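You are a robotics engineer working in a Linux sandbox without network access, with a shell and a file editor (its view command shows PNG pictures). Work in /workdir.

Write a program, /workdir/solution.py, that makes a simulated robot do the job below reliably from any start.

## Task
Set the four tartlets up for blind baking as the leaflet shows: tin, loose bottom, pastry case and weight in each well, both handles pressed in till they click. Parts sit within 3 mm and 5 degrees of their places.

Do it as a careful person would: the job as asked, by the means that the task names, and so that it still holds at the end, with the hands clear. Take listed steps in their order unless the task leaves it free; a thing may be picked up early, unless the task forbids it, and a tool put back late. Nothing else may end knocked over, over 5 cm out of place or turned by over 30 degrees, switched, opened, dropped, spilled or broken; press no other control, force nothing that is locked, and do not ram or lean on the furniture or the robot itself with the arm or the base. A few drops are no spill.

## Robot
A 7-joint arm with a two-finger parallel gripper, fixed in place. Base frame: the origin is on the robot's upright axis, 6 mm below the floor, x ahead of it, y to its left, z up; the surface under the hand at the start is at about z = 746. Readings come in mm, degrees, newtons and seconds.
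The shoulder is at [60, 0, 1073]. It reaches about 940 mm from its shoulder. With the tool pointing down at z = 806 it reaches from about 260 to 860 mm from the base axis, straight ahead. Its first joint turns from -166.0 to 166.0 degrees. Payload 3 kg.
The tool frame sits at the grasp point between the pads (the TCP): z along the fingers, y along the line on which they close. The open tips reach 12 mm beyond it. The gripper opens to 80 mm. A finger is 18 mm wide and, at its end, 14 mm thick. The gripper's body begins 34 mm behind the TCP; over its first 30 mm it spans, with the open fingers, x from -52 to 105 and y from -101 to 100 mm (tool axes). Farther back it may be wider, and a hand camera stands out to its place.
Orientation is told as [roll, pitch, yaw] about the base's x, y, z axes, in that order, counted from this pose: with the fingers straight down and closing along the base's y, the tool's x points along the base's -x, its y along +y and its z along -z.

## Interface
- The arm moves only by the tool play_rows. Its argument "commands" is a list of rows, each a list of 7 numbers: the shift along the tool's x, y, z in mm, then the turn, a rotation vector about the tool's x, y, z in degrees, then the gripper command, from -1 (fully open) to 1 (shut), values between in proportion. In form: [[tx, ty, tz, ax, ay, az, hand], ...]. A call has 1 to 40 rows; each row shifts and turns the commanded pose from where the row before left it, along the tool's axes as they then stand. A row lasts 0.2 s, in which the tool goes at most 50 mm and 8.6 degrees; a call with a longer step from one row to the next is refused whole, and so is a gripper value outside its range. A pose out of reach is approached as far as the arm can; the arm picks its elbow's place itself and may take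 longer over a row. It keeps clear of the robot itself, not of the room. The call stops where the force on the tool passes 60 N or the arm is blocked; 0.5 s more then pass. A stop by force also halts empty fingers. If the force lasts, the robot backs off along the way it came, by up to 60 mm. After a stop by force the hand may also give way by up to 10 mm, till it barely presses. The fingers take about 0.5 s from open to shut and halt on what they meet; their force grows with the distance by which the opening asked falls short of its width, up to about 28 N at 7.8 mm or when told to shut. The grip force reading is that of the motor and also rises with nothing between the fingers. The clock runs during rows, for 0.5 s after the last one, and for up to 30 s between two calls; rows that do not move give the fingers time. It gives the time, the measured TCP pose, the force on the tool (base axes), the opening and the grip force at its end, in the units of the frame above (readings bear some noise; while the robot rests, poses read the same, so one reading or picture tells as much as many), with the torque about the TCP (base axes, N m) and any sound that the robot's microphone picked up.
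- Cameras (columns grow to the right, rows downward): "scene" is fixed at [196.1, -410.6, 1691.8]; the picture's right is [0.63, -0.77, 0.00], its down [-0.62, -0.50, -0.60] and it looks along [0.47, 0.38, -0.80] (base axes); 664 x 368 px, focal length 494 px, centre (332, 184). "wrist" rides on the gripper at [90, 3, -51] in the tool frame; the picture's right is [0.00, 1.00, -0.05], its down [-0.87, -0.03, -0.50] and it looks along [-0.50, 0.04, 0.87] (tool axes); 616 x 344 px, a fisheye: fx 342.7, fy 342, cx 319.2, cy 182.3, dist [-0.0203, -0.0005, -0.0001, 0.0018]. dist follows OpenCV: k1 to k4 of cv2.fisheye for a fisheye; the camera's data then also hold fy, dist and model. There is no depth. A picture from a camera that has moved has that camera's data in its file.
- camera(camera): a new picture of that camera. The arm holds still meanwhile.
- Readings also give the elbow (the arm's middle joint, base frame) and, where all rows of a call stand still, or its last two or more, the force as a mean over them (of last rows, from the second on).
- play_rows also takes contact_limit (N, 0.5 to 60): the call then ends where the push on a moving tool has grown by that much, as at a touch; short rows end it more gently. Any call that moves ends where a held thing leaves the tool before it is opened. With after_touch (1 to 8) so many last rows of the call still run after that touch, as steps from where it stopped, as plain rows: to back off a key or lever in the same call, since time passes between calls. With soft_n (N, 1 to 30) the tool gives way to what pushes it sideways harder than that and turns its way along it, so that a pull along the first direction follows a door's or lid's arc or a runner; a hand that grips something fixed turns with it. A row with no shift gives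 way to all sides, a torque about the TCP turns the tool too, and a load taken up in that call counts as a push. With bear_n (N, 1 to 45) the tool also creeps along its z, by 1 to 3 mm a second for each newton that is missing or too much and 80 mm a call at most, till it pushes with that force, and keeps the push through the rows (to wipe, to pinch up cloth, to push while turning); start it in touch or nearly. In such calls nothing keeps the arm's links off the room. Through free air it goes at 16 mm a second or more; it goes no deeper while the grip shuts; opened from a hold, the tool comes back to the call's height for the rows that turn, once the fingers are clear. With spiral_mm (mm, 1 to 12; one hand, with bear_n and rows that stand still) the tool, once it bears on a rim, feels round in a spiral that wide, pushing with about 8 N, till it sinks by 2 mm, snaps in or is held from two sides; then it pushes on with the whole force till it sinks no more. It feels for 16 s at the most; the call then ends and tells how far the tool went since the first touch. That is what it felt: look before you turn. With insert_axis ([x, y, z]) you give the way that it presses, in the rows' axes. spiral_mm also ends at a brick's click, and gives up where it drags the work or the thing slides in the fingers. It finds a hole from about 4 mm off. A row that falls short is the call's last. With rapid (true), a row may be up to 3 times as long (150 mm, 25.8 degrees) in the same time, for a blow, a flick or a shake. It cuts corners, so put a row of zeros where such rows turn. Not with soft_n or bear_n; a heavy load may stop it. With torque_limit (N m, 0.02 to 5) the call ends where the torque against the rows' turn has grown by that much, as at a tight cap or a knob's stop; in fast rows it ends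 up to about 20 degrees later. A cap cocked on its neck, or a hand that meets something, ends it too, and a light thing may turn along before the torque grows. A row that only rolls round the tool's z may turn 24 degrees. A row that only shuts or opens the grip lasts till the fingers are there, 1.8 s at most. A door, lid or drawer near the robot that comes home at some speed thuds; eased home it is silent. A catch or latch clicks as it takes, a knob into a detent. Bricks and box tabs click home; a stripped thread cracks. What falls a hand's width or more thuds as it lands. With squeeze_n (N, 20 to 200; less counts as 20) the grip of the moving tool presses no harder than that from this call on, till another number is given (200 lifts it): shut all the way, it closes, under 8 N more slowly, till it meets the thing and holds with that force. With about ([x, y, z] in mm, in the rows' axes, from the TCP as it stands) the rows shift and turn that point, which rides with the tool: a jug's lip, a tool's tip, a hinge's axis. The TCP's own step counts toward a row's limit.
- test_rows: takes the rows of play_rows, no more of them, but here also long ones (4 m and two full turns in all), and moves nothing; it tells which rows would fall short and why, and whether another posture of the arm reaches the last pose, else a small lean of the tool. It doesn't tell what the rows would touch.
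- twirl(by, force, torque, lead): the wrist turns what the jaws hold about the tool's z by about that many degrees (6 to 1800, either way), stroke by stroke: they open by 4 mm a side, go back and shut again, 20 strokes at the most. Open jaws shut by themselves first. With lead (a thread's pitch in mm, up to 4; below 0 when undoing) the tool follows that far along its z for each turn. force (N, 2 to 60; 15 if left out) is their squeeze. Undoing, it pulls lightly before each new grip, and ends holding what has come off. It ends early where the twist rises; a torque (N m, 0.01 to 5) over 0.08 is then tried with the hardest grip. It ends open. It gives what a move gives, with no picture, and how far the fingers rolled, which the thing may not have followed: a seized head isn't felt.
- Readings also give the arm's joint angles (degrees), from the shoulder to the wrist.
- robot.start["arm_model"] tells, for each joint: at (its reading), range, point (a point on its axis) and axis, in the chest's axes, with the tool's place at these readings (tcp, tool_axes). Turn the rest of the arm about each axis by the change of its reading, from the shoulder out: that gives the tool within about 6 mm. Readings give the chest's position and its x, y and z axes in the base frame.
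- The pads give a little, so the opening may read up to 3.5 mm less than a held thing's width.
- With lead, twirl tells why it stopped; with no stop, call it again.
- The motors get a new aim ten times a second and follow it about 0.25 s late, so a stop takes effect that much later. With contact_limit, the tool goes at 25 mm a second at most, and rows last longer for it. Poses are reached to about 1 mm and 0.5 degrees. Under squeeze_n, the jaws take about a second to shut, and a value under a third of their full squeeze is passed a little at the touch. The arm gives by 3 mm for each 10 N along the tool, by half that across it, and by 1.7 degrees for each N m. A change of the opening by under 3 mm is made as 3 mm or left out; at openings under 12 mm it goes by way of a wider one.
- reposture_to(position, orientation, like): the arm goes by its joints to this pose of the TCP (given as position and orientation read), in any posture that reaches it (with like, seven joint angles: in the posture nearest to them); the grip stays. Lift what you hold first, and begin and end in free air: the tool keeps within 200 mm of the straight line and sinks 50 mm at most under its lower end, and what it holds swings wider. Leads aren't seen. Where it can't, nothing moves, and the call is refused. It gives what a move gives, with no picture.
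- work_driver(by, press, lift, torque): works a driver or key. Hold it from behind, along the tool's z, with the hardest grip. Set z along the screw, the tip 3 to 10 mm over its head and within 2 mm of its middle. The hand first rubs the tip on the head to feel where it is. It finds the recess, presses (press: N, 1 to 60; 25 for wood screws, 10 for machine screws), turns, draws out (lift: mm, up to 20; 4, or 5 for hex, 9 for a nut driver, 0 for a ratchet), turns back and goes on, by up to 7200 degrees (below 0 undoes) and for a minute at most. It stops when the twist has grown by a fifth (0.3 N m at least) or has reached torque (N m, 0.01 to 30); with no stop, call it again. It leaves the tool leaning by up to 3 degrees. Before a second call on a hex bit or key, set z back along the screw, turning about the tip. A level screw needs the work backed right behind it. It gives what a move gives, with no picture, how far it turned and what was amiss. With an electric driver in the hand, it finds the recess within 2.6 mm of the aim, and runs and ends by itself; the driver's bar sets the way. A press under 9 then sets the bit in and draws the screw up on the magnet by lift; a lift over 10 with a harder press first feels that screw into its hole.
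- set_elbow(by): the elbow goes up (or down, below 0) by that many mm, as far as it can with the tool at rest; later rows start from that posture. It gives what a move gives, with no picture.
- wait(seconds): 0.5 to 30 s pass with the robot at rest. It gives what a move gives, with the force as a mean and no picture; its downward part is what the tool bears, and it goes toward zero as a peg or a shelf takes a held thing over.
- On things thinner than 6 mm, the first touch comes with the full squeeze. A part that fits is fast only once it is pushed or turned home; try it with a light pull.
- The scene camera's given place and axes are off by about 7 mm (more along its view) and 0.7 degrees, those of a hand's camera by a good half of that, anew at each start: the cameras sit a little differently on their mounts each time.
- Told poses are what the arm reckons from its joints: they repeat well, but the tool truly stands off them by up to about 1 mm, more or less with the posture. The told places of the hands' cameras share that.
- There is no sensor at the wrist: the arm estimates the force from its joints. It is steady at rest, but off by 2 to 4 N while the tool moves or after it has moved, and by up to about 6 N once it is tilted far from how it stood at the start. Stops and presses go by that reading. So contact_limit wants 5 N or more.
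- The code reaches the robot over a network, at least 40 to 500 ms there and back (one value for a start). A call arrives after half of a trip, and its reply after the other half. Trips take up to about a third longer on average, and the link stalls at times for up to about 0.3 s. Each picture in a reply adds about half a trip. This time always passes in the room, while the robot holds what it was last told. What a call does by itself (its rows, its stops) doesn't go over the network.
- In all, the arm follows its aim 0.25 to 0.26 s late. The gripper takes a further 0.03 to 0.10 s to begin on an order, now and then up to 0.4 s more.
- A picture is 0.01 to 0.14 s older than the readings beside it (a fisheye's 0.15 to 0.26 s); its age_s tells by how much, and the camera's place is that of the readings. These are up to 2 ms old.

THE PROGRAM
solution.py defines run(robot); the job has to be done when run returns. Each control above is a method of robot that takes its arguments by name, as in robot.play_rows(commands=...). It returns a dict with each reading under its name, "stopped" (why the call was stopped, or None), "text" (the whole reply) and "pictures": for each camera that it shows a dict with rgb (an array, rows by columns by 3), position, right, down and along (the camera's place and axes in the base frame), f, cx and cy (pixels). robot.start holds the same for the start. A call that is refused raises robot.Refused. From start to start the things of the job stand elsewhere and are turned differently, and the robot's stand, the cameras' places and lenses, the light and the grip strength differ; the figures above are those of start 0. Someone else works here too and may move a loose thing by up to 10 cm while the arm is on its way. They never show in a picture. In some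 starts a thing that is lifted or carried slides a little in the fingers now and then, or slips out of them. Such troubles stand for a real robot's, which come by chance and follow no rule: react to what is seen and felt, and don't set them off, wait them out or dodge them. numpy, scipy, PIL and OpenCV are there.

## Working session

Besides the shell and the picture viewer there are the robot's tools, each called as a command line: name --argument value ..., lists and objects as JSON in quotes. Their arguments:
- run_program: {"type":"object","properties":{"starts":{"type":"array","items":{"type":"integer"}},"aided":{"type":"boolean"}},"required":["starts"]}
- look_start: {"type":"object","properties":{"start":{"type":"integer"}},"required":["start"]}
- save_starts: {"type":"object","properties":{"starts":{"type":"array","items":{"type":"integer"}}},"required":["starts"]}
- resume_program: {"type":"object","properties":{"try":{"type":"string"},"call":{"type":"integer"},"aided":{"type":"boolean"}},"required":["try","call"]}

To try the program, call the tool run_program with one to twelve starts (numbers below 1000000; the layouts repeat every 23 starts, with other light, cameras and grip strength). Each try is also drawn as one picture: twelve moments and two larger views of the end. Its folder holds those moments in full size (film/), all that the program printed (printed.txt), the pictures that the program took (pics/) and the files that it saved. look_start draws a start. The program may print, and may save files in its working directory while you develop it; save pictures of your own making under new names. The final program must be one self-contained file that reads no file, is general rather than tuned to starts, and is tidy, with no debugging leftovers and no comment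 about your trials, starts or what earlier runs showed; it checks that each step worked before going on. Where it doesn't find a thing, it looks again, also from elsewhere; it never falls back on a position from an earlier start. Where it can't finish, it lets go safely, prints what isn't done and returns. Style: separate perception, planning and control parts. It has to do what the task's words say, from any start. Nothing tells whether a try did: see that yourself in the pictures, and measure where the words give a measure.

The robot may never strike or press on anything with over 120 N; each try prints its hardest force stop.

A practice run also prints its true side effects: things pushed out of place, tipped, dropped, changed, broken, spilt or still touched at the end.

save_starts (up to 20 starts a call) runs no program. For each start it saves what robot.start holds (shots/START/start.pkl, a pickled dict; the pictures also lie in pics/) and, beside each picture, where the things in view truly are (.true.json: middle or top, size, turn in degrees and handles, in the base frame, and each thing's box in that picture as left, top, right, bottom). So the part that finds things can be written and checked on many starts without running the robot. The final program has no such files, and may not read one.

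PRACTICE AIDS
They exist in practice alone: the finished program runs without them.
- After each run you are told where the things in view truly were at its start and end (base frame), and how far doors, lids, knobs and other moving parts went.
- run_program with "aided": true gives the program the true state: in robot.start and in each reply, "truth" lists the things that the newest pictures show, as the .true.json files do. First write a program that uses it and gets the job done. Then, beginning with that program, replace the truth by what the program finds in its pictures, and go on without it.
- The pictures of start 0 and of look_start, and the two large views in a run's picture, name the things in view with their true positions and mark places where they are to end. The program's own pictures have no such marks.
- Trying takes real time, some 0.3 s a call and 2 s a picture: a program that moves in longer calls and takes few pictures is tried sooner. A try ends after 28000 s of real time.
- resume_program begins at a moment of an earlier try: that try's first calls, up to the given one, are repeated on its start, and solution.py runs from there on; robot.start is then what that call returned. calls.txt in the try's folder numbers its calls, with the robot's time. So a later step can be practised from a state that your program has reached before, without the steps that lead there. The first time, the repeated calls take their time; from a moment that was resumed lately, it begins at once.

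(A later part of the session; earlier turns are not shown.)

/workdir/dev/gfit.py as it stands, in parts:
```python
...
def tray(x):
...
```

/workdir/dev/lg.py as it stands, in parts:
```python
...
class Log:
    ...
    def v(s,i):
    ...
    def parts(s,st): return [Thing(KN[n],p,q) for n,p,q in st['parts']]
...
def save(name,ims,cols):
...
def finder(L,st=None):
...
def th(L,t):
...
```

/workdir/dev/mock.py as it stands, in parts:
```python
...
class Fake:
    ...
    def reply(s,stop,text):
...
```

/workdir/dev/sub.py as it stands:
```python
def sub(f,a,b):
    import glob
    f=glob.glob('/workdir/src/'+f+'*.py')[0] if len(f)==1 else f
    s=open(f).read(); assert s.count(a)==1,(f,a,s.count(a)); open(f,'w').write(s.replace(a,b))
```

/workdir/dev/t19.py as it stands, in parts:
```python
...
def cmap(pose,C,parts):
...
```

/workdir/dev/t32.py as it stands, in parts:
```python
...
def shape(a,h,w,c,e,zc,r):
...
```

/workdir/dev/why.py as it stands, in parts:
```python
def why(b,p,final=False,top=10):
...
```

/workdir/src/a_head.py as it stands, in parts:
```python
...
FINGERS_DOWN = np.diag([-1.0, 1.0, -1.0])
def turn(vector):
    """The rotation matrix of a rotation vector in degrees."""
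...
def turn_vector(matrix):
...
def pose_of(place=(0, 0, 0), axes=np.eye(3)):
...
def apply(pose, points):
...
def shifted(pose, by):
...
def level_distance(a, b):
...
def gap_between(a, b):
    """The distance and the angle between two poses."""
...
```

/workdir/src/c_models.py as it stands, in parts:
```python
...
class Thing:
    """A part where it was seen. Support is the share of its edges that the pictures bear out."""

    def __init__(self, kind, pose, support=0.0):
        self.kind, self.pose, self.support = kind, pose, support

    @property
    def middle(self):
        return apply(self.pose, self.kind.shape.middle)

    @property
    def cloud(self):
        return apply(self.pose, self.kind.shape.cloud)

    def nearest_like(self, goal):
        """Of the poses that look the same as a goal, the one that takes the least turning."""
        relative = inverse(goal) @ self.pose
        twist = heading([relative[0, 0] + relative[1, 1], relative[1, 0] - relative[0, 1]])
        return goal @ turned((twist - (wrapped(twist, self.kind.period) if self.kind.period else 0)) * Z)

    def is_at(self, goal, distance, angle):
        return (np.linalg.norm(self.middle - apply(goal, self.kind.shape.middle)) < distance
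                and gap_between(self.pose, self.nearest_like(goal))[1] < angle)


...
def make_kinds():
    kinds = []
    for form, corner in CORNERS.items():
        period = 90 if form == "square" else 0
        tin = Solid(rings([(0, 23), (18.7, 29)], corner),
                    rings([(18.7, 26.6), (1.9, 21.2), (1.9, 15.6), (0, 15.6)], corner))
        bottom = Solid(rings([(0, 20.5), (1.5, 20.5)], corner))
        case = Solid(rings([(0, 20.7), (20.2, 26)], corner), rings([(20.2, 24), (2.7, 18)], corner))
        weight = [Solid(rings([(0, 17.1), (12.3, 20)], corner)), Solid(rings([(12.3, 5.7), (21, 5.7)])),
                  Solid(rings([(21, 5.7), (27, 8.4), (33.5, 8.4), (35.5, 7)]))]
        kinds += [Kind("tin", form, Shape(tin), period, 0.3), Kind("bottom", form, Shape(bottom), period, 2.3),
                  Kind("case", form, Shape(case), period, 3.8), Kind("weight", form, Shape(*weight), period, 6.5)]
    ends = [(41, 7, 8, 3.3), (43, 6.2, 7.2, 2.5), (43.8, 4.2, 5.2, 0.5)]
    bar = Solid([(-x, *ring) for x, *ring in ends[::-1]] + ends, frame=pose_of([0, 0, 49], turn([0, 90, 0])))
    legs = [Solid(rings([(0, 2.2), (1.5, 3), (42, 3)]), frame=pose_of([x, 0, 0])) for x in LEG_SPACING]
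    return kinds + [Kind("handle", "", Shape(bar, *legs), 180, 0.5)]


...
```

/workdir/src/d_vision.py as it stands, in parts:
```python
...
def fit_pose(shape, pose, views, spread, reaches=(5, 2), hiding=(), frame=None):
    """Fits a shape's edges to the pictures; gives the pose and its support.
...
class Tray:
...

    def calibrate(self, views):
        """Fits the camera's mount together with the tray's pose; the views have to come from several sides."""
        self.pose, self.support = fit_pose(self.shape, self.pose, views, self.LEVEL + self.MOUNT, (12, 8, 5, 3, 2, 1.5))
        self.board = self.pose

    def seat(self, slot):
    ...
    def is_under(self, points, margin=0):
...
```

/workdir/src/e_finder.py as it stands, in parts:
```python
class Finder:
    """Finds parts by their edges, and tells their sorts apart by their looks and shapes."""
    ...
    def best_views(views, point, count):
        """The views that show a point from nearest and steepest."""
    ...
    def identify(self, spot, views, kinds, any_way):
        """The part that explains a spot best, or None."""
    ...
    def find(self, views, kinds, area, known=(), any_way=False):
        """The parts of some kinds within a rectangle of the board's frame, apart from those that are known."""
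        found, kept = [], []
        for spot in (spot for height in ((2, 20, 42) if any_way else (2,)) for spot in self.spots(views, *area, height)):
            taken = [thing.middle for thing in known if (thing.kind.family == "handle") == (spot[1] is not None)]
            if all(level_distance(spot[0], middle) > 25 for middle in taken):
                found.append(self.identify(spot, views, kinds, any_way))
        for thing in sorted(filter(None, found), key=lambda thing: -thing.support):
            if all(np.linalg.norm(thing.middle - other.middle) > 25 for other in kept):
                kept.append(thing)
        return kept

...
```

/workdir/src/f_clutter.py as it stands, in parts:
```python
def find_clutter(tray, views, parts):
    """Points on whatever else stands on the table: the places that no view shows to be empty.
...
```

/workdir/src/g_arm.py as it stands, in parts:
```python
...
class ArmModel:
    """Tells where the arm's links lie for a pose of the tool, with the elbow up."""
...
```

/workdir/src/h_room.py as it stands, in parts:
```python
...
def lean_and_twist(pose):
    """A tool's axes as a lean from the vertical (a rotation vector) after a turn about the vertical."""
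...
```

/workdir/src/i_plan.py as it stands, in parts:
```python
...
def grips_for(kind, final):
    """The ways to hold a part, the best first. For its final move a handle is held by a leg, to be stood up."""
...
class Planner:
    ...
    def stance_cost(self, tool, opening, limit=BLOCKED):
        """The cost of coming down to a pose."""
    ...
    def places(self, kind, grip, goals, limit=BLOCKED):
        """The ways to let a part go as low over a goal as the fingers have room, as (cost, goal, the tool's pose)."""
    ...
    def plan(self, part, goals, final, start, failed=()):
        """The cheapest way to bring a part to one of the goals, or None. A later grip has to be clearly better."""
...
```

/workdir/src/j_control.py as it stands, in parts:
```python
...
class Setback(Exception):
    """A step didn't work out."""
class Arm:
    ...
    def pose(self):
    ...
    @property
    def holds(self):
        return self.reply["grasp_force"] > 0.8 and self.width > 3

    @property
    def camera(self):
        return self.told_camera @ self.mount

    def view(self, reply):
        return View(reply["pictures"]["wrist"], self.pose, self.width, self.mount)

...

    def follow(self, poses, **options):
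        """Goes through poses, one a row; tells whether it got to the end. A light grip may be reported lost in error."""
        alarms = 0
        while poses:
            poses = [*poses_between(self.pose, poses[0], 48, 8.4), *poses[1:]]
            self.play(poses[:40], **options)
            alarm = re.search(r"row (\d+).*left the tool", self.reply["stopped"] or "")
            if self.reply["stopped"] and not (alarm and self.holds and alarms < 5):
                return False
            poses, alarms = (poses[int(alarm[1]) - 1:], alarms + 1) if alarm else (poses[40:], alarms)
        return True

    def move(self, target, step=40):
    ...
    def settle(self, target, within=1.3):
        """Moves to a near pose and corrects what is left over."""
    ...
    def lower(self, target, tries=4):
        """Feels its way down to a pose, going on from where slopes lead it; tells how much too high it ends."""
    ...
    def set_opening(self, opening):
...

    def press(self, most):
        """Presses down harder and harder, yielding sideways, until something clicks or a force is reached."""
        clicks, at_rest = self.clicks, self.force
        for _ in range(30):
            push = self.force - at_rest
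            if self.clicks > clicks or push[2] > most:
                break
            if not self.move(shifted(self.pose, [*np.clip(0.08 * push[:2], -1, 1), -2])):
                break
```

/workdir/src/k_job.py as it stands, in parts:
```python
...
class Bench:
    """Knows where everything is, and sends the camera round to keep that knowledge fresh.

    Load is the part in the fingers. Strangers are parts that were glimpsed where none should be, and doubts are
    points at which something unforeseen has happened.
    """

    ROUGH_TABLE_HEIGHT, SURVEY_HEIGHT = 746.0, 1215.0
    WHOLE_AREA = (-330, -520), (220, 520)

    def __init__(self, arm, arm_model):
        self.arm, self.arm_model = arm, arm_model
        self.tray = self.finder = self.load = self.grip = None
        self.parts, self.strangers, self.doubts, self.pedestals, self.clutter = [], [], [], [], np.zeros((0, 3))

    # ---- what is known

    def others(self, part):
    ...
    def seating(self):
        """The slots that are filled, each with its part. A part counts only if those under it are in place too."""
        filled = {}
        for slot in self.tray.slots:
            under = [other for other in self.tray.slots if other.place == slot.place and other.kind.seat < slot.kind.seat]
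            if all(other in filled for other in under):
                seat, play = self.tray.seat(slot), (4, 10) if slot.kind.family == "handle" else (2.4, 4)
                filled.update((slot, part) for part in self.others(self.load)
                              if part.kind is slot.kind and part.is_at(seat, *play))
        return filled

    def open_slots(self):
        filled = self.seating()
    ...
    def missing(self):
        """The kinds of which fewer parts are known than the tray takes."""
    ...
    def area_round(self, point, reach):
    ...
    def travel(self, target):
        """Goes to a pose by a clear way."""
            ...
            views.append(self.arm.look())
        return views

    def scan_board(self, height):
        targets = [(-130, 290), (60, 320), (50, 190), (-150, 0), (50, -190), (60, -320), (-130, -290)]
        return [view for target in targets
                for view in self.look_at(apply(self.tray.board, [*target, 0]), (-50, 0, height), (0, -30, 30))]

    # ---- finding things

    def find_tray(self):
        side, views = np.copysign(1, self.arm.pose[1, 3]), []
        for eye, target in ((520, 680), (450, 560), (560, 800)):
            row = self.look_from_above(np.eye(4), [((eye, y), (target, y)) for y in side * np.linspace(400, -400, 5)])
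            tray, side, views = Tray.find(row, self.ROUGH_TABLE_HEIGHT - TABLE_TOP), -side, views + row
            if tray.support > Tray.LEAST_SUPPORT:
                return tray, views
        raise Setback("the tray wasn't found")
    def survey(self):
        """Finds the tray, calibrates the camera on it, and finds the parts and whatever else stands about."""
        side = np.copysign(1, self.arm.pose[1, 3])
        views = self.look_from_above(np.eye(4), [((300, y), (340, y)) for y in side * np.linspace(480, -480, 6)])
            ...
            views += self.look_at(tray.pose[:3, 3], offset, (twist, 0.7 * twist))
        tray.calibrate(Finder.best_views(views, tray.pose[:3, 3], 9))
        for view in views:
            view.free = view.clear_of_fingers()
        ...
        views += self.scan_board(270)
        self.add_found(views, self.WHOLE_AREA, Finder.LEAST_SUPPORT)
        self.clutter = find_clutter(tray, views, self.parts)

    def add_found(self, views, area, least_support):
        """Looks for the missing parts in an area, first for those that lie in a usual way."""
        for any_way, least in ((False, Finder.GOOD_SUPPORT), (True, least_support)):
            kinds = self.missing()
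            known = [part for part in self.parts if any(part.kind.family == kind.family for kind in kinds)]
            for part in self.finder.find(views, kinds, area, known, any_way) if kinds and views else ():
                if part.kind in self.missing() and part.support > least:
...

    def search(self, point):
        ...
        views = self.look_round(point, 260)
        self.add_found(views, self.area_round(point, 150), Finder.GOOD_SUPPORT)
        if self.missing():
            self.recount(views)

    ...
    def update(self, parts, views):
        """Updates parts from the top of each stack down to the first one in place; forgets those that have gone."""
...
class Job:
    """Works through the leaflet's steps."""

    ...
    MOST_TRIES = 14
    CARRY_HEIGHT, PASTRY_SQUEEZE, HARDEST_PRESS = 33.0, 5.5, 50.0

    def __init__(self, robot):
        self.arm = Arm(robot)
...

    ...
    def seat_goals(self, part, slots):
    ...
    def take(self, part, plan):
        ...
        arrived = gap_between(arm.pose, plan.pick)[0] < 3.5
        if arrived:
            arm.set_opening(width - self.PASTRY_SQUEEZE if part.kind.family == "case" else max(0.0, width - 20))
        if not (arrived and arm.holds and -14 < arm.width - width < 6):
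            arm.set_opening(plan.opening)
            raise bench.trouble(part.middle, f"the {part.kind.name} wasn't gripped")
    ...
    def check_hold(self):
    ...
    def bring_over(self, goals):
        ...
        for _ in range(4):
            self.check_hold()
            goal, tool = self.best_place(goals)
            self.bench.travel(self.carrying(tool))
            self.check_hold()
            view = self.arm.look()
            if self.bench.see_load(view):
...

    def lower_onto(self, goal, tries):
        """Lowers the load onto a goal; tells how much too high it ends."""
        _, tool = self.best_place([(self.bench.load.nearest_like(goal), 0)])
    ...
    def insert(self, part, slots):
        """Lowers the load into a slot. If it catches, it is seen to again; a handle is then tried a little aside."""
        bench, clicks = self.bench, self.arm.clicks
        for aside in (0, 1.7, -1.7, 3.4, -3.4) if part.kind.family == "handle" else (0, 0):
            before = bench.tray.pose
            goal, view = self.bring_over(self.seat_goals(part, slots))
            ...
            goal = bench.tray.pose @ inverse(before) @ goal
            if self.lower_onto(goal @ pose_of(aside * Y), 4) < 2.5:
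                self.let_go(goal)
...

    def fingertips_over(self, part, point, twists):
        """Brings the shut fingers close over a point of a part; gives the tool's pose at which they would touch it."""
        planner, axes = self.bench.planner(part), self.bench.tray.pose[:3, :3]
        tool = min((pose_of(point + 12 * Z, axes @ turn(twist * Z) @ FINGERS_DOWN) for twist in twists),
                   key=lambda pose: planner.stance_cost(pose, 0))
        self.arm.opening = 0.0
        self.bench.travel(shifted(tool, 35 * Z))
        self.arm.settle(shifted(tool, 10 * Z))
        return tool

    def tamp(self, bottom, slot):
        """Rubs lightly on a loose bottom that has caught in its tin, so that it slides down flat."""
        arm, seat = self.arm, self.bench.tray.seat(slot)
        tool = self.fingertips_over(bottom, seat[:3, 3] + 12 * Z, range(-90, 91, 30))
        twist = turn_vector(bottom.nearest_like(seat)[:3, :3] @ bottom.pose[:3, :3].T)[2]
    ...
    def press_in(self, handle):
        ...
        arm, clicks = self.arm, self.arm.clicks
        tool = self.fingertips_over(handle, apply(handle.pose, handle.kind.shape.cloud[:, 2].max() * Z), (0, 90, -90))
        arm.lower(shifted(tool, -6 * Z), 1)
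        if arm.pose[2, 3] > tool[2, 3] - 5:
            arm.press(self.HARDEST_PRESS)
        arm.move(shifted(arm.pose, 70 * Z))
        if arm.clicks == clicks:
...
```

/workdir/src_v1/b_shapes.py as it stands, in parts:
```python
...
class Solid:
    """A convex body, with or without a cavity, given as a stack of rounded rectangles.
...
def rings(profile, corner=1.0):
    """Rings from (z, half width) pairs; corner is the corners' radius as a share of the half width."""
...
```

View /workdir/v/a.png

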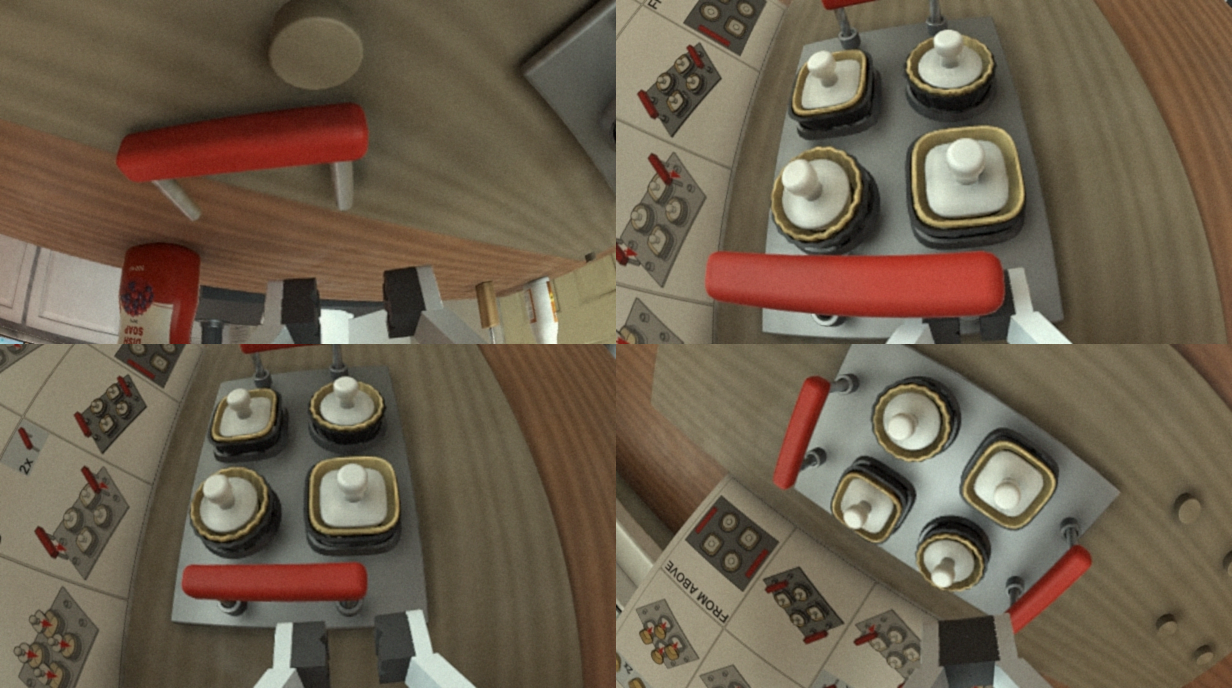

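```bash
cd /workdir/dev && cat > p1.py <<'E'
from sub import sub
sub('c','''    ends = [(41, 7, 8, 3.3), (43, 6.2, 7.2, 2.5), (43.8, 4.2, 5.2, 0.5)]
    bar = Solid([(-x, *ring) for x, *ring in ends[::-1]] + ends, frame=pose_of([0, 0, 49], turn([0, 90, 0])))
    legs = [Solid(rings([(0, 2.2), (1.5, 3), (42, 3)])''','''    ends = [(40.2, 7.3, 7.8, 3.5), (42.2, 6.5, 7, 2.7), (43, 4.5, 5, 0.7)]
    bar = Solid([(-x, *ring) for x, *ring in ends[::-1]] + ends, frame=pose_of([0, 0, 48.4], turn([0, 90, 0])))
    legs = [Solid(rings([(0, 2.2), (1.5, 3), (41.1, 3)])''')
sub('d','''    def calibrate(self, views):
        """Fits the camera's mount together with the tray's pose; the views have to come from several sides."""
        self.pose, self.support = fit_pose(self.shape, self.pose, views, self.LEVEL + self.MOUNT, (12, 8, 5, 3, 2, 1.5))
''','''    def calibrate(self, views, felt_height=None):
        """Fits the camera's mount together with the tray's pose; the views have to come from several sides."""
        spread = self.LEVEL + self.MOUNT
        if felt_height:
            self.pose, spread[2] = shifted(self.pose, (felt_height - self.pose[2, 3]) * Z), 0.03
        self.pose, self.support = fit_pose(self.shape, self.pose, views, spread, (12, 8, 5, 3, 2, 1.5))
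''')
sub('e','''            taken = [thing.middle for thing in known if (thing.kind.family == "handle") == (spot[1] is not None)]
            if all(level_distance(spot[0], middle) > 25 for middle in taken):
                found.append(self.identify(spot, views, kinds, any_way))
        for thing in sorted(filter(None, found), key=lambda thing: -thing.support):
''','''            certain = [*known, *(thing for thing in found if thing.support > self.GOOD_SUPPORT)]
            taken = [thing.middle for thing in certain if (thing.kind.family == "handle") == (spot[1] is not None)]
            if all(level_distance(spot[0], middle) > 25 for middle in taken):
                found += filter(None, [self.identify(spot, views, kinds, any_way)])
        for thing in sorted(found, key=lambda thing: -thing.support):
''')
sub('j','''    @property
    def holds(self):
        return self.reply["grasp_force"] > 0.8 and self.width > 3

''','')
sub('j','''    def follow(self, poses, **options):''','''    def holds(self):
        """Whether something is between the fingers. A light grip hardly shows, so a low reading is taken again."""
        for _ in range(4):
            if self.reply["grasp_force"] > 0.45:
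                return self.width > 3
            self.play([self.pose])
        return False

    def follow(self, poses, **options):''')
sub('j','self.holds and alarms < 5','self.holds() and alarms < 10')
sub('j','''    def press(self, most):
        """Presses down harder and harder, yielding sideways, until something clicks or a force is reached."""
        clicks, at_rest = self.clicks, self.force
        for _ in range(30):
            push = self.force - at_rest
            if self.clicks > clicks or push[2] > most:
                break
            if not self.move(shifted(self.pose, [*np.clip(0.08 * push[:2], -1, 1), -2])):
                break
''','''    def press(self, most, lowest):
        """Presses down with a growing force, yielding sideways, until something clicks or a height is reached."""
        clicks, at_rest, stalls = self.clicks, self.force, 0
        for _ in range(30):
            push = self.force - at_rest
            stalls += push[2] > most
            if self.clicks > clicks or self.pose[2, 3] < lowest or stalls > 3:
                break
            if not self.move(shifted(self.pose, [*np.clip(0.15 * push[:2], -1, 1), 0 if push[2] > most else -2])):
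                break
''')
s=open('/workdir/src/k_job.py').read(); s=s.replace('arm.holds','arm.holds()'); open('/workdir/src/k_job.py','w').write(s)
sub('k','''        self.parts, self.strangers, self.doubts, self.pedestals, self.clutter = [], [], [], [], np.zeros((0, 3))
''','''        self.parts, self.strangers, self.doubts, self.pedestals, self.clutter = [], [], [], [], np.zeros((0, 3))
        self.seated = set()
''')
sub('k','''        """The slots that are filled, each with its part. A part counts only if those under it are in place too."""
        filled = {}
''','''        """The slots that are filled, each with its part. A part counts only if those under it are in place too.

        A seat leaves little play, so a part that has been seen in it counts until it is clearly out.
        """
        def play(part):
            return (4.5, 10) if part in self.seated or part.kind.family == "handle" else (2.5, 4)

        filled = {}
''')
sub('k','''                seat, play = self.tray.seat(slot), (4, 10) if slot.kind.family == "handle" else (2.4, 4)
                filled.update((slot, part) for part in self.others(self.load)
                              if part.kind is slot.kind and part.is_at(seat, *play))
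        return filled
''','''                filled.update((slot, part) for part in self.others(self.load)
                              if part.kind is slot.kind and part.is_at(self.tray.seat(slot), *play(part)))
        self.seated = set(filled.values())
        return filled
''')
sub('k','''    # ---- finding things
''','''    def fingertips_over(self, point, twists, part=None):
        """Brings the shut fingers close over a point; gives the tool's pose at which they would touch it."""
        planner, axes = self.planner(part), self.tray.pose[:3, :3]
        tool = min((pose_of(point + self.FINGER_REACH * Z, axes @ turn(twist * Z) @ FINGERS_DOWN) for twist in twists),
                   key=lambda pose: planner.stance_cost(pose, 0) + gap_between(pose, self.arm.pose)[1] / 400)
        self.arm.opening = 0.0
        self.travel(shifted(tool, 35 * Z))
        self.arm.settle(shifted(tool, 10 * Z))
        return tool

    def feel_tray_height(self):
        tool = self.fingertips_over(apply(self.tray.pose, [0, -90, 0]), (0, 90, -90))
        if self.arm.lower(shifted(tool, -12 * Z), 1) < 1.5:
            raise Setback("the tray wasn't felt")
        height = self.arm.pose[2, 3] - self.FINGER_REACH
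        self.arm.move(shifted(self.arm.pose, 40 * Z))
        self.arm.opening = 80.0
        return height

    # ---- finding things
''')
sub('k','''    ROUGH_TABLE_HEIGHT, SURVEY_HEIGHT = 746.0, 1215.0
''','''    ROUGH_TABLE_HEIGHT, SURVEY_HEIGHT, FINGER_REACH = 746.0, 1215.0, 12.5
''')
sub('k','''        tray.calibrate(Finder.best_views(views, tray.pose[:3, 3], 9))
''','''        nearest = Finder.best_views(views, tray.pose[:3, 3], 9)
        tray.calibrate(nearest)
        tray.calibrate(nearest, self.feel_tray_height())
''')
sub('k','''    def add_found(self, views, area, least_support):
        """Looks for the missing parts in an area, first for those that lie in a usual way."""
        for any_way, least in ((False, Finder.GOOD_SUPPORT), (True, least_support)):
            kinds = self.missing()
            known = [part for part in self.parts if any(part.kind.family == kind.family for kind in kinds)]
''','''    def add_found(self, views, point=None):
        """Looks for the missing parts, first for those that lie in a usual way.

        Near a given point, a part may have fallen onto another. Without one, the whole board is searched.
        """
        everywhere = point is None
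        area = self.WHOLE_AREA if everywhere else self.area_round(point, 150)
        for any_way in (False, True):
            kinds, least = self.missing(), Finder.LEAST_SUPPORT if any_way and everywhere else Finder.GOOD_SUPPORT
            known = [part for part in self.parts if any(part.kind.family == kind.family for kind in kinds)
                     or (everywhere and not self.tray.is_under(part.middle))]
''')
sub('k','''        self.add_found(views, self.WHOLE_AREA, Finder.LEAST_SUPPORT)
        self.clutter''','''        self.add_found(views)
        self.clutter''')
sub('k','''        self.add_found(views, self.WHOLE_AREA, Finder.LEAST_SUPPORT)
''','''        self.add_found(views)
''')
sub('k','''        self.add_found(views, self.area_round(point, 150), Finder.GOOD_SUPPORT)
''','''        self.add_found(views, point)
''')
sub('k','''    def fingertips_over(self, part, point, twists):
        """Brings the shut fingers close over a point of a part; gives the tool's pose at which they would touch it."""
        planner, axes = self.bench.planner(part), self.bench.tray.pose[:3, :3]
        tool = min((pose_of(point + 12 * Z, axes @ turn(twist * Z) @ FINGERS_DOWN) for twist in twists),
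                   key=lambda pose: planner.stance_cost(pose, 0))
        self.arm.opening = 0.0
        self.bench.travel(shifted(tool, 35 * Z))
        self.arm.settle(shifted(tool, 10 * Z))
        return tool

''','')
sub('k','self.fingertips_over(bottom, seat[:3, 3] + 12 * Z, range(-90, 91, 30))','self.bench.fingertips_over(seat[:3, 3] + 12 * Z, range(-90, 91, 30), bottom)')
sub('k','''        tool = self.fingertips_over(handle, apply(handle.pose, handle.kind.shape.cloud[:, 2].max() * Z), (0, 90, -90))
        arm.lower(shifted(tool, -6 * Z), 1)
        if arm.pose[2, 3] > tool[2, 3] - 5:
            arm.press(self.HARDEST_PRESS)
''','''        slot = next(slot for slot, part in self.bench.seating().items() if part is handle)
        top = apply(self.bench.tray.seat(slot), handle.kind.shape.cloud[:, 2].max() * Z)
        tool = self.bench.fingertips_over(top, (0, 90, -90), handle)
        arm.lower(shifted(tool, -5 * Z), 1)
        arm.press(self.HARDEST_PRESS, tool[2, 3] - 3.5)
''')
sub('k','''    CARRY_HEIGHT, PASTRY_SQUEEZE, HARDEST_PRESS = 33.0, 5.5, 50.0
''','''    CARRY_HEIGHT, PASTRY_SQUEEZES = 33.0, (3.2, 3.2, 4.0, 4.8)
    GUIDING_PRESS, HARDEST_PRESS = 11.0, 50.0
''')
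sub('k','''        if arrived:
            arm.set_opening(width - self.PASTRY_SQUEEZE if part.kind.family == "case" else max(0.0, width - 20))
''','''        if arrived:
            squeeze = self.PASTRY_SQUEEZES[:self.failures[part]][-1] if part.kind.family == "case" else 20
            arm.set_opening(max(0.0, width - squeeze))
''')
sub('k','''        self.check_hold()
        return self.arm.lower(tool, tries)
''','''        self.check_hold()
        if self.arm.lower(tool, tries) > 2.5 and press:
            self.arm.press(press, tool[2, 3] + 2)
        return self.arm.pose[2, 3] - tool[2, 3]
''')
sub('k','''    def lower_onto(self, goal, tries):
        """Lowers the load onto a goal; tells how much too high it ends."""''','''    def lower_onto(self, goal, tries, press=0.0):
        """Lowers the load onto a goal, if need be with a press; tells how much too high it ends."""''')
sub('k','''        bench, clicks = self.bench, self.arm.clicks
        for aside in (0, 1.7, -1.7, 3.4, -3.4) if part.kind.family == "handle" else (0, 0):
''','''        bench, clicks, is_handle = self.bench, self.arm.clicks, part.kind.family == "handle"
        for aside in (0, 2, -2, 0, 4, -4) if is_handle else (0, 0):
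''')
sub('k','self.lower_onto(goal @ pose_of(aside * Y), 4) < 2.5','self.lower_onto(goal @ pose_of(aside * Y), *((1, self.GUIDING_PRESS) if is_handle else (4,))) < 2.5')
E
python3 p1.py; cat why.py t18.py t19.py | head -80
```

```text
def why(b,p,final=False,top=10):
    P=b.planner(p); rm=P.room; out=[]
    for g in grips_for(p.kind,final):
        for sy in p.kind.turns(15):
            t=p.pose@sy@g.pose
            if t[2,2]>-.25: continue
            links,ac=rm.arm_model.posture(t); o=min(80,g.width+8)
            tr=max((rm.tip_room(P.above(t,r),np.vstack([finger_boxes(o),finger_boxes(g.width)])) for r in (0,2.5,4)),key=min)
            low,high,cl=(apply(inverse(t),x) for x in (rm.low,rm.high,rm.clutter)); B=np.vstack([finger_boxes(o),HAND_BOXES])
            hr=min(box_distance(low,HAND_BOXES),rm.height_over_ground(apply(t,rm.HAND_POINTS))); lf=min(box_distance(high,B),link_distance(rm.high,links)); cr=min(box_distance(cl,B),link_distance(rm.clutter,links))
            span=rm.arm_model.upper_arm+rm.arm_model.forearm-np.linalg.norm(links[2][1]-links[0][0])
            bad=(ac>=1000)*20+max(0,.6-min(tr))*3+max(0,2-hr)+max(0,3-lf)+max(0,30-cr)/10+g.cost/10
            out.append((bad,'%s g%.0f w%.0f arm %.0f span %.0f tip %.1f/%.1f hand %.0f leaf %.0f clut %.0f'%(d(t),g.cost,g.width,ac,span,*tr,hr,lf,cr)))
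    print(p.kind.name,apply(inverse(b.tray.board),p.middle).round(),'axes',(inverse(b.tray.board)@p.pose)[:3,:3].T.round(2).tolist())
    for x in sorted(out)[:top]: print('   ',x[1])
import sys; A=sys.argv[1:]; sys.argv=['x','0']
exec(open('mock.py').read().split("if __name__")[0]); exec(open('why.py').read())
for s,x,y in zip(*[iter(map(int,A))]*3):
    R=Fake(W[s],0); j=Job(R); j.bench.survey(); b=j.bench
    p=min(b.parts,key=lambda p:level_distance(apply(inverse(R.tray.pose),p.middle),[x,y,0]))
    b.parts=[q for q in b.parts if Job.STEPS.index(q.kind.family)>Job.STEPS.index(p.kind.family) or q is p]
    why(b,p)
from lg import *
W=pickle.load(open('worlds.pkl','rb')); ims=[]
def cmap(pose,C,parts):
    im=np.full((344,616,3),255,np.uint8); f=lambda p:(int(308-p[1]*.45),int(125-p[0]*.45))
    cv2.rectangle(im,f(BOARD_LOW),f(BOARD_HIGH),(0,0,0)); L=apply(inverse(pose),C)
    for p in L[np.argsort(L[:,2])]: cv2.circle(im,f(p),3,(int(np.clip(p[2],0,255)),0,int(np.clip(255-p[2],0,255))),-1)
    for p in parts: cv2.circle(im,f(apply(inverse(pose),p[1][:3,3])),10,(0,150,0))
    lab,n=ndimage.label(im[...,1]==0)
    for k in range(1,n+1):
        m=[p for p in L if 0<=f(p)[1]<344 and lab[f(p)[1],f(p)[0]]==k]
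        if len(m): m=np.array(m); cv2.putText(im,'%d'%m[:,2].max(),f(m.mean(0)+[30,-30,0]),0,.5,(0,1,0))
    return im
if __name__=='__main__':
  for s in map(int,sys.argv[1:]):
    V,mount,truth,L=loadset(s); w=W[s]
    ims+=[cv2.resize(np.asarray(L[0][1]['pictures']['scene']['rgb']),(616,344)),cmap(w['tray'][0],w['clutter'],w['parts'])]
  save('clut',ims,2)
```

```bash
cd /workdir/dev && python3 - <<'E'
from sub import sub
sub('k','apply(self.tray.pose, [0, -90, 0]), (0, 90, -90))','apply(self.tray.pose, [0, 90, 0]), (90, 60))')
E
cat >> lg.py <<'E'
class _A: pass
def bench_of(L,st,mount=None):
    a=_A(); a.pose=st['pose']; a.camera=st['camera']; a.opening=a.width=80; a.mount=L.mount; a.clicks=0
    b=Bench(a,ArmModel({k:(np.array(v) if k=='chest position' else v) for k,v in L.start.items()})); b.tray=L.tray; b.finder=finder(L,st); b.clutter=st['clutter']; b.pedestals=list(st['ped']); b.parts=L.parts(st)
    j=Job.__new__(Job); j.arm=a; j.bench=b; j.clicked=set(); j.failed_picks=[]; j.parked=collections.Counter(); j.failures=collections.Counter()
    return j,b
def tl(b,p):
    p=inverse(b.tray.board)@p; l,t=lean_and_twist(p); return f"{p[:3,3].round(1)} lean {np.linalg.norm(l):.0f} tw {t:.0f}"
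E
sed -i 's/%(d(t),/%(tl(b,t),/' why.py
cat > t33.py <<'E'
from lg import *
from t19 import cmap
exec(open('why.py').read())
L=Log('013_start131'); st=L.states[0]; j,b=bench_of(L,st); views=[L.v(i) for i in range(1,30)]
b.tray.calibrate(Finder.best_views(views[:22],b.tray.pose[:3,3],9),753.2); print(b.tray.pose[:3,3],b.tray.support,L.mount[:3,3],turn_vector(L.mount[:3,:3]))
b.parts=[];b.pedestals=[];t=time.time();b.add_found(views);print(time.time()-t)
print([round(p.support,2) for p in b.parts],len(b.pedestals))
b.clutter=find_clutter(b.tray,views,b.parts)
b.parts=[p for p in b.parts if p.kind.family=='handle']
for p in b.parts:
    print(th(L,p)); why(b,p,top=4)
    try: pl,d=j.plan(p,[s for s in b.open_slots() if s.kind is p.kind]); print(pl.cost,d,tl(b,pl.pick))
    except Setback as e: print(e)
for s in b.tray.slots[-2:]:
    for g in grips_for(p.kind,True): print(s.place,[(round(c),tl(b,t)) for c,_,t in b.planner(p).places(p.kind,g,j.seat_goals(p,[s]))])
save('a',[cmap(b.tray.board,b.clutter,st['parts']),L.v(14).rgb,L.v(3).rgb,L.v(13).rgb],2)
E
OMP_NUM_THREADS=1 python3 t33.py
```

```text
[696.94  77.69 753.2 ] 0.49131074414189335 [ 2.49  2.89 -5.49] [ 0.46 -0.23  0.02]
174.78074169158936
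[np.float64(0.92), np.float64(0.92), np.float64(0.91), np.float64(0.87), np.float64(0.87), np.float64(0.86), np.float64(0.86), np.float64(0.82), np.float64(0.82), np.float64(0.81), np.float64(0.83), np.float64(0.82), np.float64(0.81), np.float64(0.8), np.float64(0.76), np.float64(0.75), np.float64(0.73), np.float64(0.71)] 3
<handle [-192.5  261.7    2.1] tilt 95.7 yaw -157.1 s0.92>
handle [-192.  262.    2.] axes [[-0.9, -0.38, -0.21], [-0.23, 0.01, 0.97], [-0.37, 0.92, -0.1]]
    [-162.9  276.5   15.2] lean 42 tw 108 g4 w6 arm 0 span 116 tip 1000.0/6.3 hand 5 leaf 248 clut 25
    [-184.4  288.5    8.4] lean 28 tw 20 g6 w16 arm 0 span 69 tip 18.7/1.3 hand 17 leaf 236 clut 3
    [-197.9  282.8    5.2] lean 28 tw 20 g4 w16 arm 0 span 82 tip 1000.0/1.6 hand 16 leaf 247 clut -1
    [-162.5  274.9   16.3] lean 28 tw 110 g4 w6 arm 0 span 150 tip 22.1/7.6 hand 22 leaf 241 clut -3
121.93261092832844 False [-184.5  288.9   12.4] lean 28 tw 20
<handle [ -88.9 -400.5    2.3] tilt 90.0 yaw 155.3 s0.87>
handle [ -89. -401.    2.] axes [[-0.91, 0.42, 0.0], [0.0, 0.0, 1.0], [0.42, 0.91, -0.0]]
    [ -80.  -381.3    8.3] lean 0 tw -25 g0 w16 arm 0 span 211 tip 10.5/6.6 hand 37 leaf 176 clut 286
    [ -80.  -381.3    8.3] lean 0 tw 155 g0 w16 arm 0 span 211 tip 10.5/6.6 hand 37 leaf 176 clut 286
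    [ -66.4 -387.6    8.3] lean 0 tw -25 g2 w16 arm 0 span 197 tip 1000.0/6.6 hand 39 leaf 169 clut 285
    [ -66.4 -387.6    8.3] lean 0 tw 155 g2 w16 arm 0 span 197 tip 1000.0/6.6 hand 37 leaf 169 clut 285
43.00073868154156 False [-122.9 -390.8    9.4] lean 20 tw -115
(0, 100) []
(0, 100) [(136, '[-35.  106.8  31.7] lean 65 tw 90')]
(0, 100) []
(0, 100) []
(0, -100) [(7, '[ -35.  -106.8   31.7] lean 65 tw -90')]
(0, -100) [(9, '[  35.  -106.8   31.7] lean 65 tw -90')]
(0, -100) []
(0, -100) []
```

View /workdir/v/a.png

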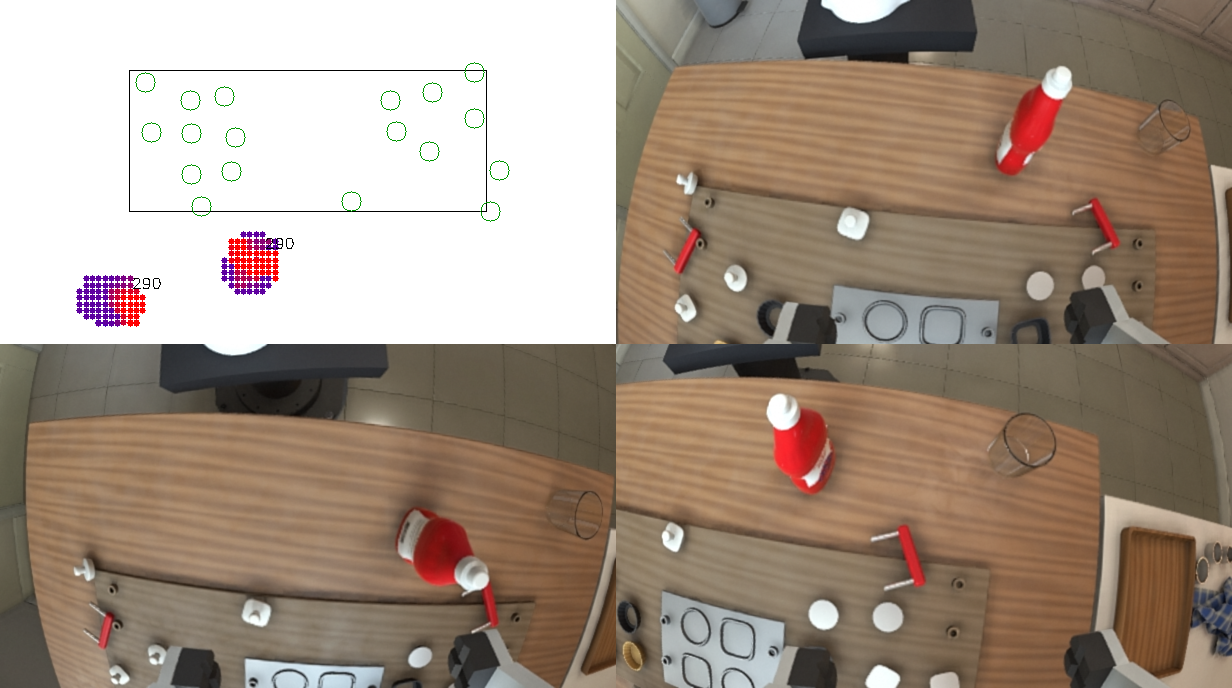

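```bash
cd /workdir/dev && cat > t34.py <<'E'
from lg import *
for s in (131,115,119,127,118,123):
    L=Log(f'013_start{s}'); st=L.states[0]; views=Finder.best_views([L.v(i) for i in range(1,23)],L.tray.pose[:3,3],9); f0=views[0].focal.copy(); c0=views[0].centre.copy(); T=L.tray.pose; M=L.mount.copy(); told=[v.told.copy() for v in views]
    def ev(f=1,c=(0,0),sc=1):
        L.mount[:]=M; L.tray.pose=T
        for v,t in zip(views,told): v.focal=f0*f; v.centre=c0+c; v.told=pose_of(T[:3,3]+(t[:3,3]-T[:3,3])/sc,t[:3,:3])
        L.tray.calibrate(views); return '%.3f/%.1f'%(L.tray.support,L.tray.pose[2,3]-T[2,3])
    print(s,f0,c0,views[0].distortion)
    print(' f',*[ev(f=f) for f in (.98,.99,1,1.01,1.02)],' scale',*[ev(sc=f) for f in (.98,.99,1.01,1.02)])
    print(' cx',*[ev(c=(d,0)) for d in (-6,-3,3,6)],' cy',*[ev(c=(0,d)) for d in (-6,-3,3,6)])
E
OMP_NUM_THREADS=1 python3 t34.py
```

```text
131 [343.3 342.6] [314.7 172.7] [np.float64(0.0015), np.float64(-0.001), np.float64(0.0088), np.float64(-0.0613), 1.0]
 f 0.475/-0.7 0.505/-0.1 0.508/0.0 0.469/-0.0 0.436/-1.1  scale 0.453/-0.6 0.476/0.2 0.506/-0.4 0.482/-4.9
 cx 0.504/-0.1 0.507/-0.0 0.507/0.1 0.504/0.2  cy 0.514/-0.3 0.513/-0.1 0.501/0.2 0.492/0.4
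115 [331.4 330.7] [317.  173.7] [np.float64(0.0019), np.float64(-0.0017), np.float64(0.0334), np.float64(-0.0507), 1.0]
 f 0.522/0.0 0.541/-0.0 0.564/0.0 0.582/-0.4 0.563/-0.7  scale 0.560/-0.2 0.579/-0.1 0.544/-0.2 0.525/-0.3
 cx 0.563/-0.0 0.564/0.0 0.564/0.0 0.564/0.0  cy 0.549/-0.1 0.557/-0.1 0.570/0.1 0.574/0.1
119 [321.3 320.6] [301.8 162.7] [np.float64(0.0022), np.float64(-0.0004), np.float64(0.0096), np.float64(-0.0388), 1.0]
 f 0.578/-0.4 0.601/-0.2 0.597/-0.0 0.568/0.1 0.548/-0.6  scale 0.547/-0.4 0.566/0.2 0.600/-0.5 0.575/-0.5
 cx 0.595/-0.0 0.596/-0.0 0.597/0.0 0.596/0.0  cy 0.597/-0.1 0.597/-0.1 0.596/0.0 0.593/0.1
127 [302.  301.3] [301.9 175.2] [np.float64(0.0016), np.float64(0.0009), np.float64(0.0218), np.float64(0.0055), 1.0]
 f 0.520/0.1 0.549/-0.1 0.562/-0.0 0.549/0.1 0.520/0.3  scale 0.512/0.7 0.544/0.6 0.552/-0.4 0.531/0.1
 cx 0.561/0.0 0.562/0.0 0.561/-0.0 0.560/-0.0  cy 0.560/-0.1 0.561/-0.0 0.561/0.0 0.559/0.0
118 [337.7 336.9] [318.6 178.5] [np.float64(0.0007), np.float64(0.0005), np.float64(0.0111), np.float64(0.007), 1.0]
 f 0.492/0.5 0.508/0.5 0.540/-0.0 0.548/-0.1 0.512/0.0  scale 0.505/0.3 0.538/0.2 0.509/-0.1 0.497/0.1
 cx 0.544/0.1 0.543/0.1 0.536/-0.1 0.531/-0.1  cy 0.537/-0.3 0.539/-0.1 0.538/0.1 0.534/0.2
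123 [338.8 338.1] [298.6 175.6] [np.float64(0.0009), np.float64(-0.0008), np.float64(0.0153), np.float64(-0.0097), 1.0]
 f 0.577/0.5 0.618/0.3 0.635/-0.0 0.610/-0.3 0.576/-0.3  scale 0.577/-0.0 0.609/-0.0 0.623/0.1 0.592/0.1
 cx 0.637/-0.0 0.637/-0.0 0.633/-0.0 0.631/0.0  cy 0.629/-0.1 0.633/-0.1 0.634/0.0 0.631/0.1
```

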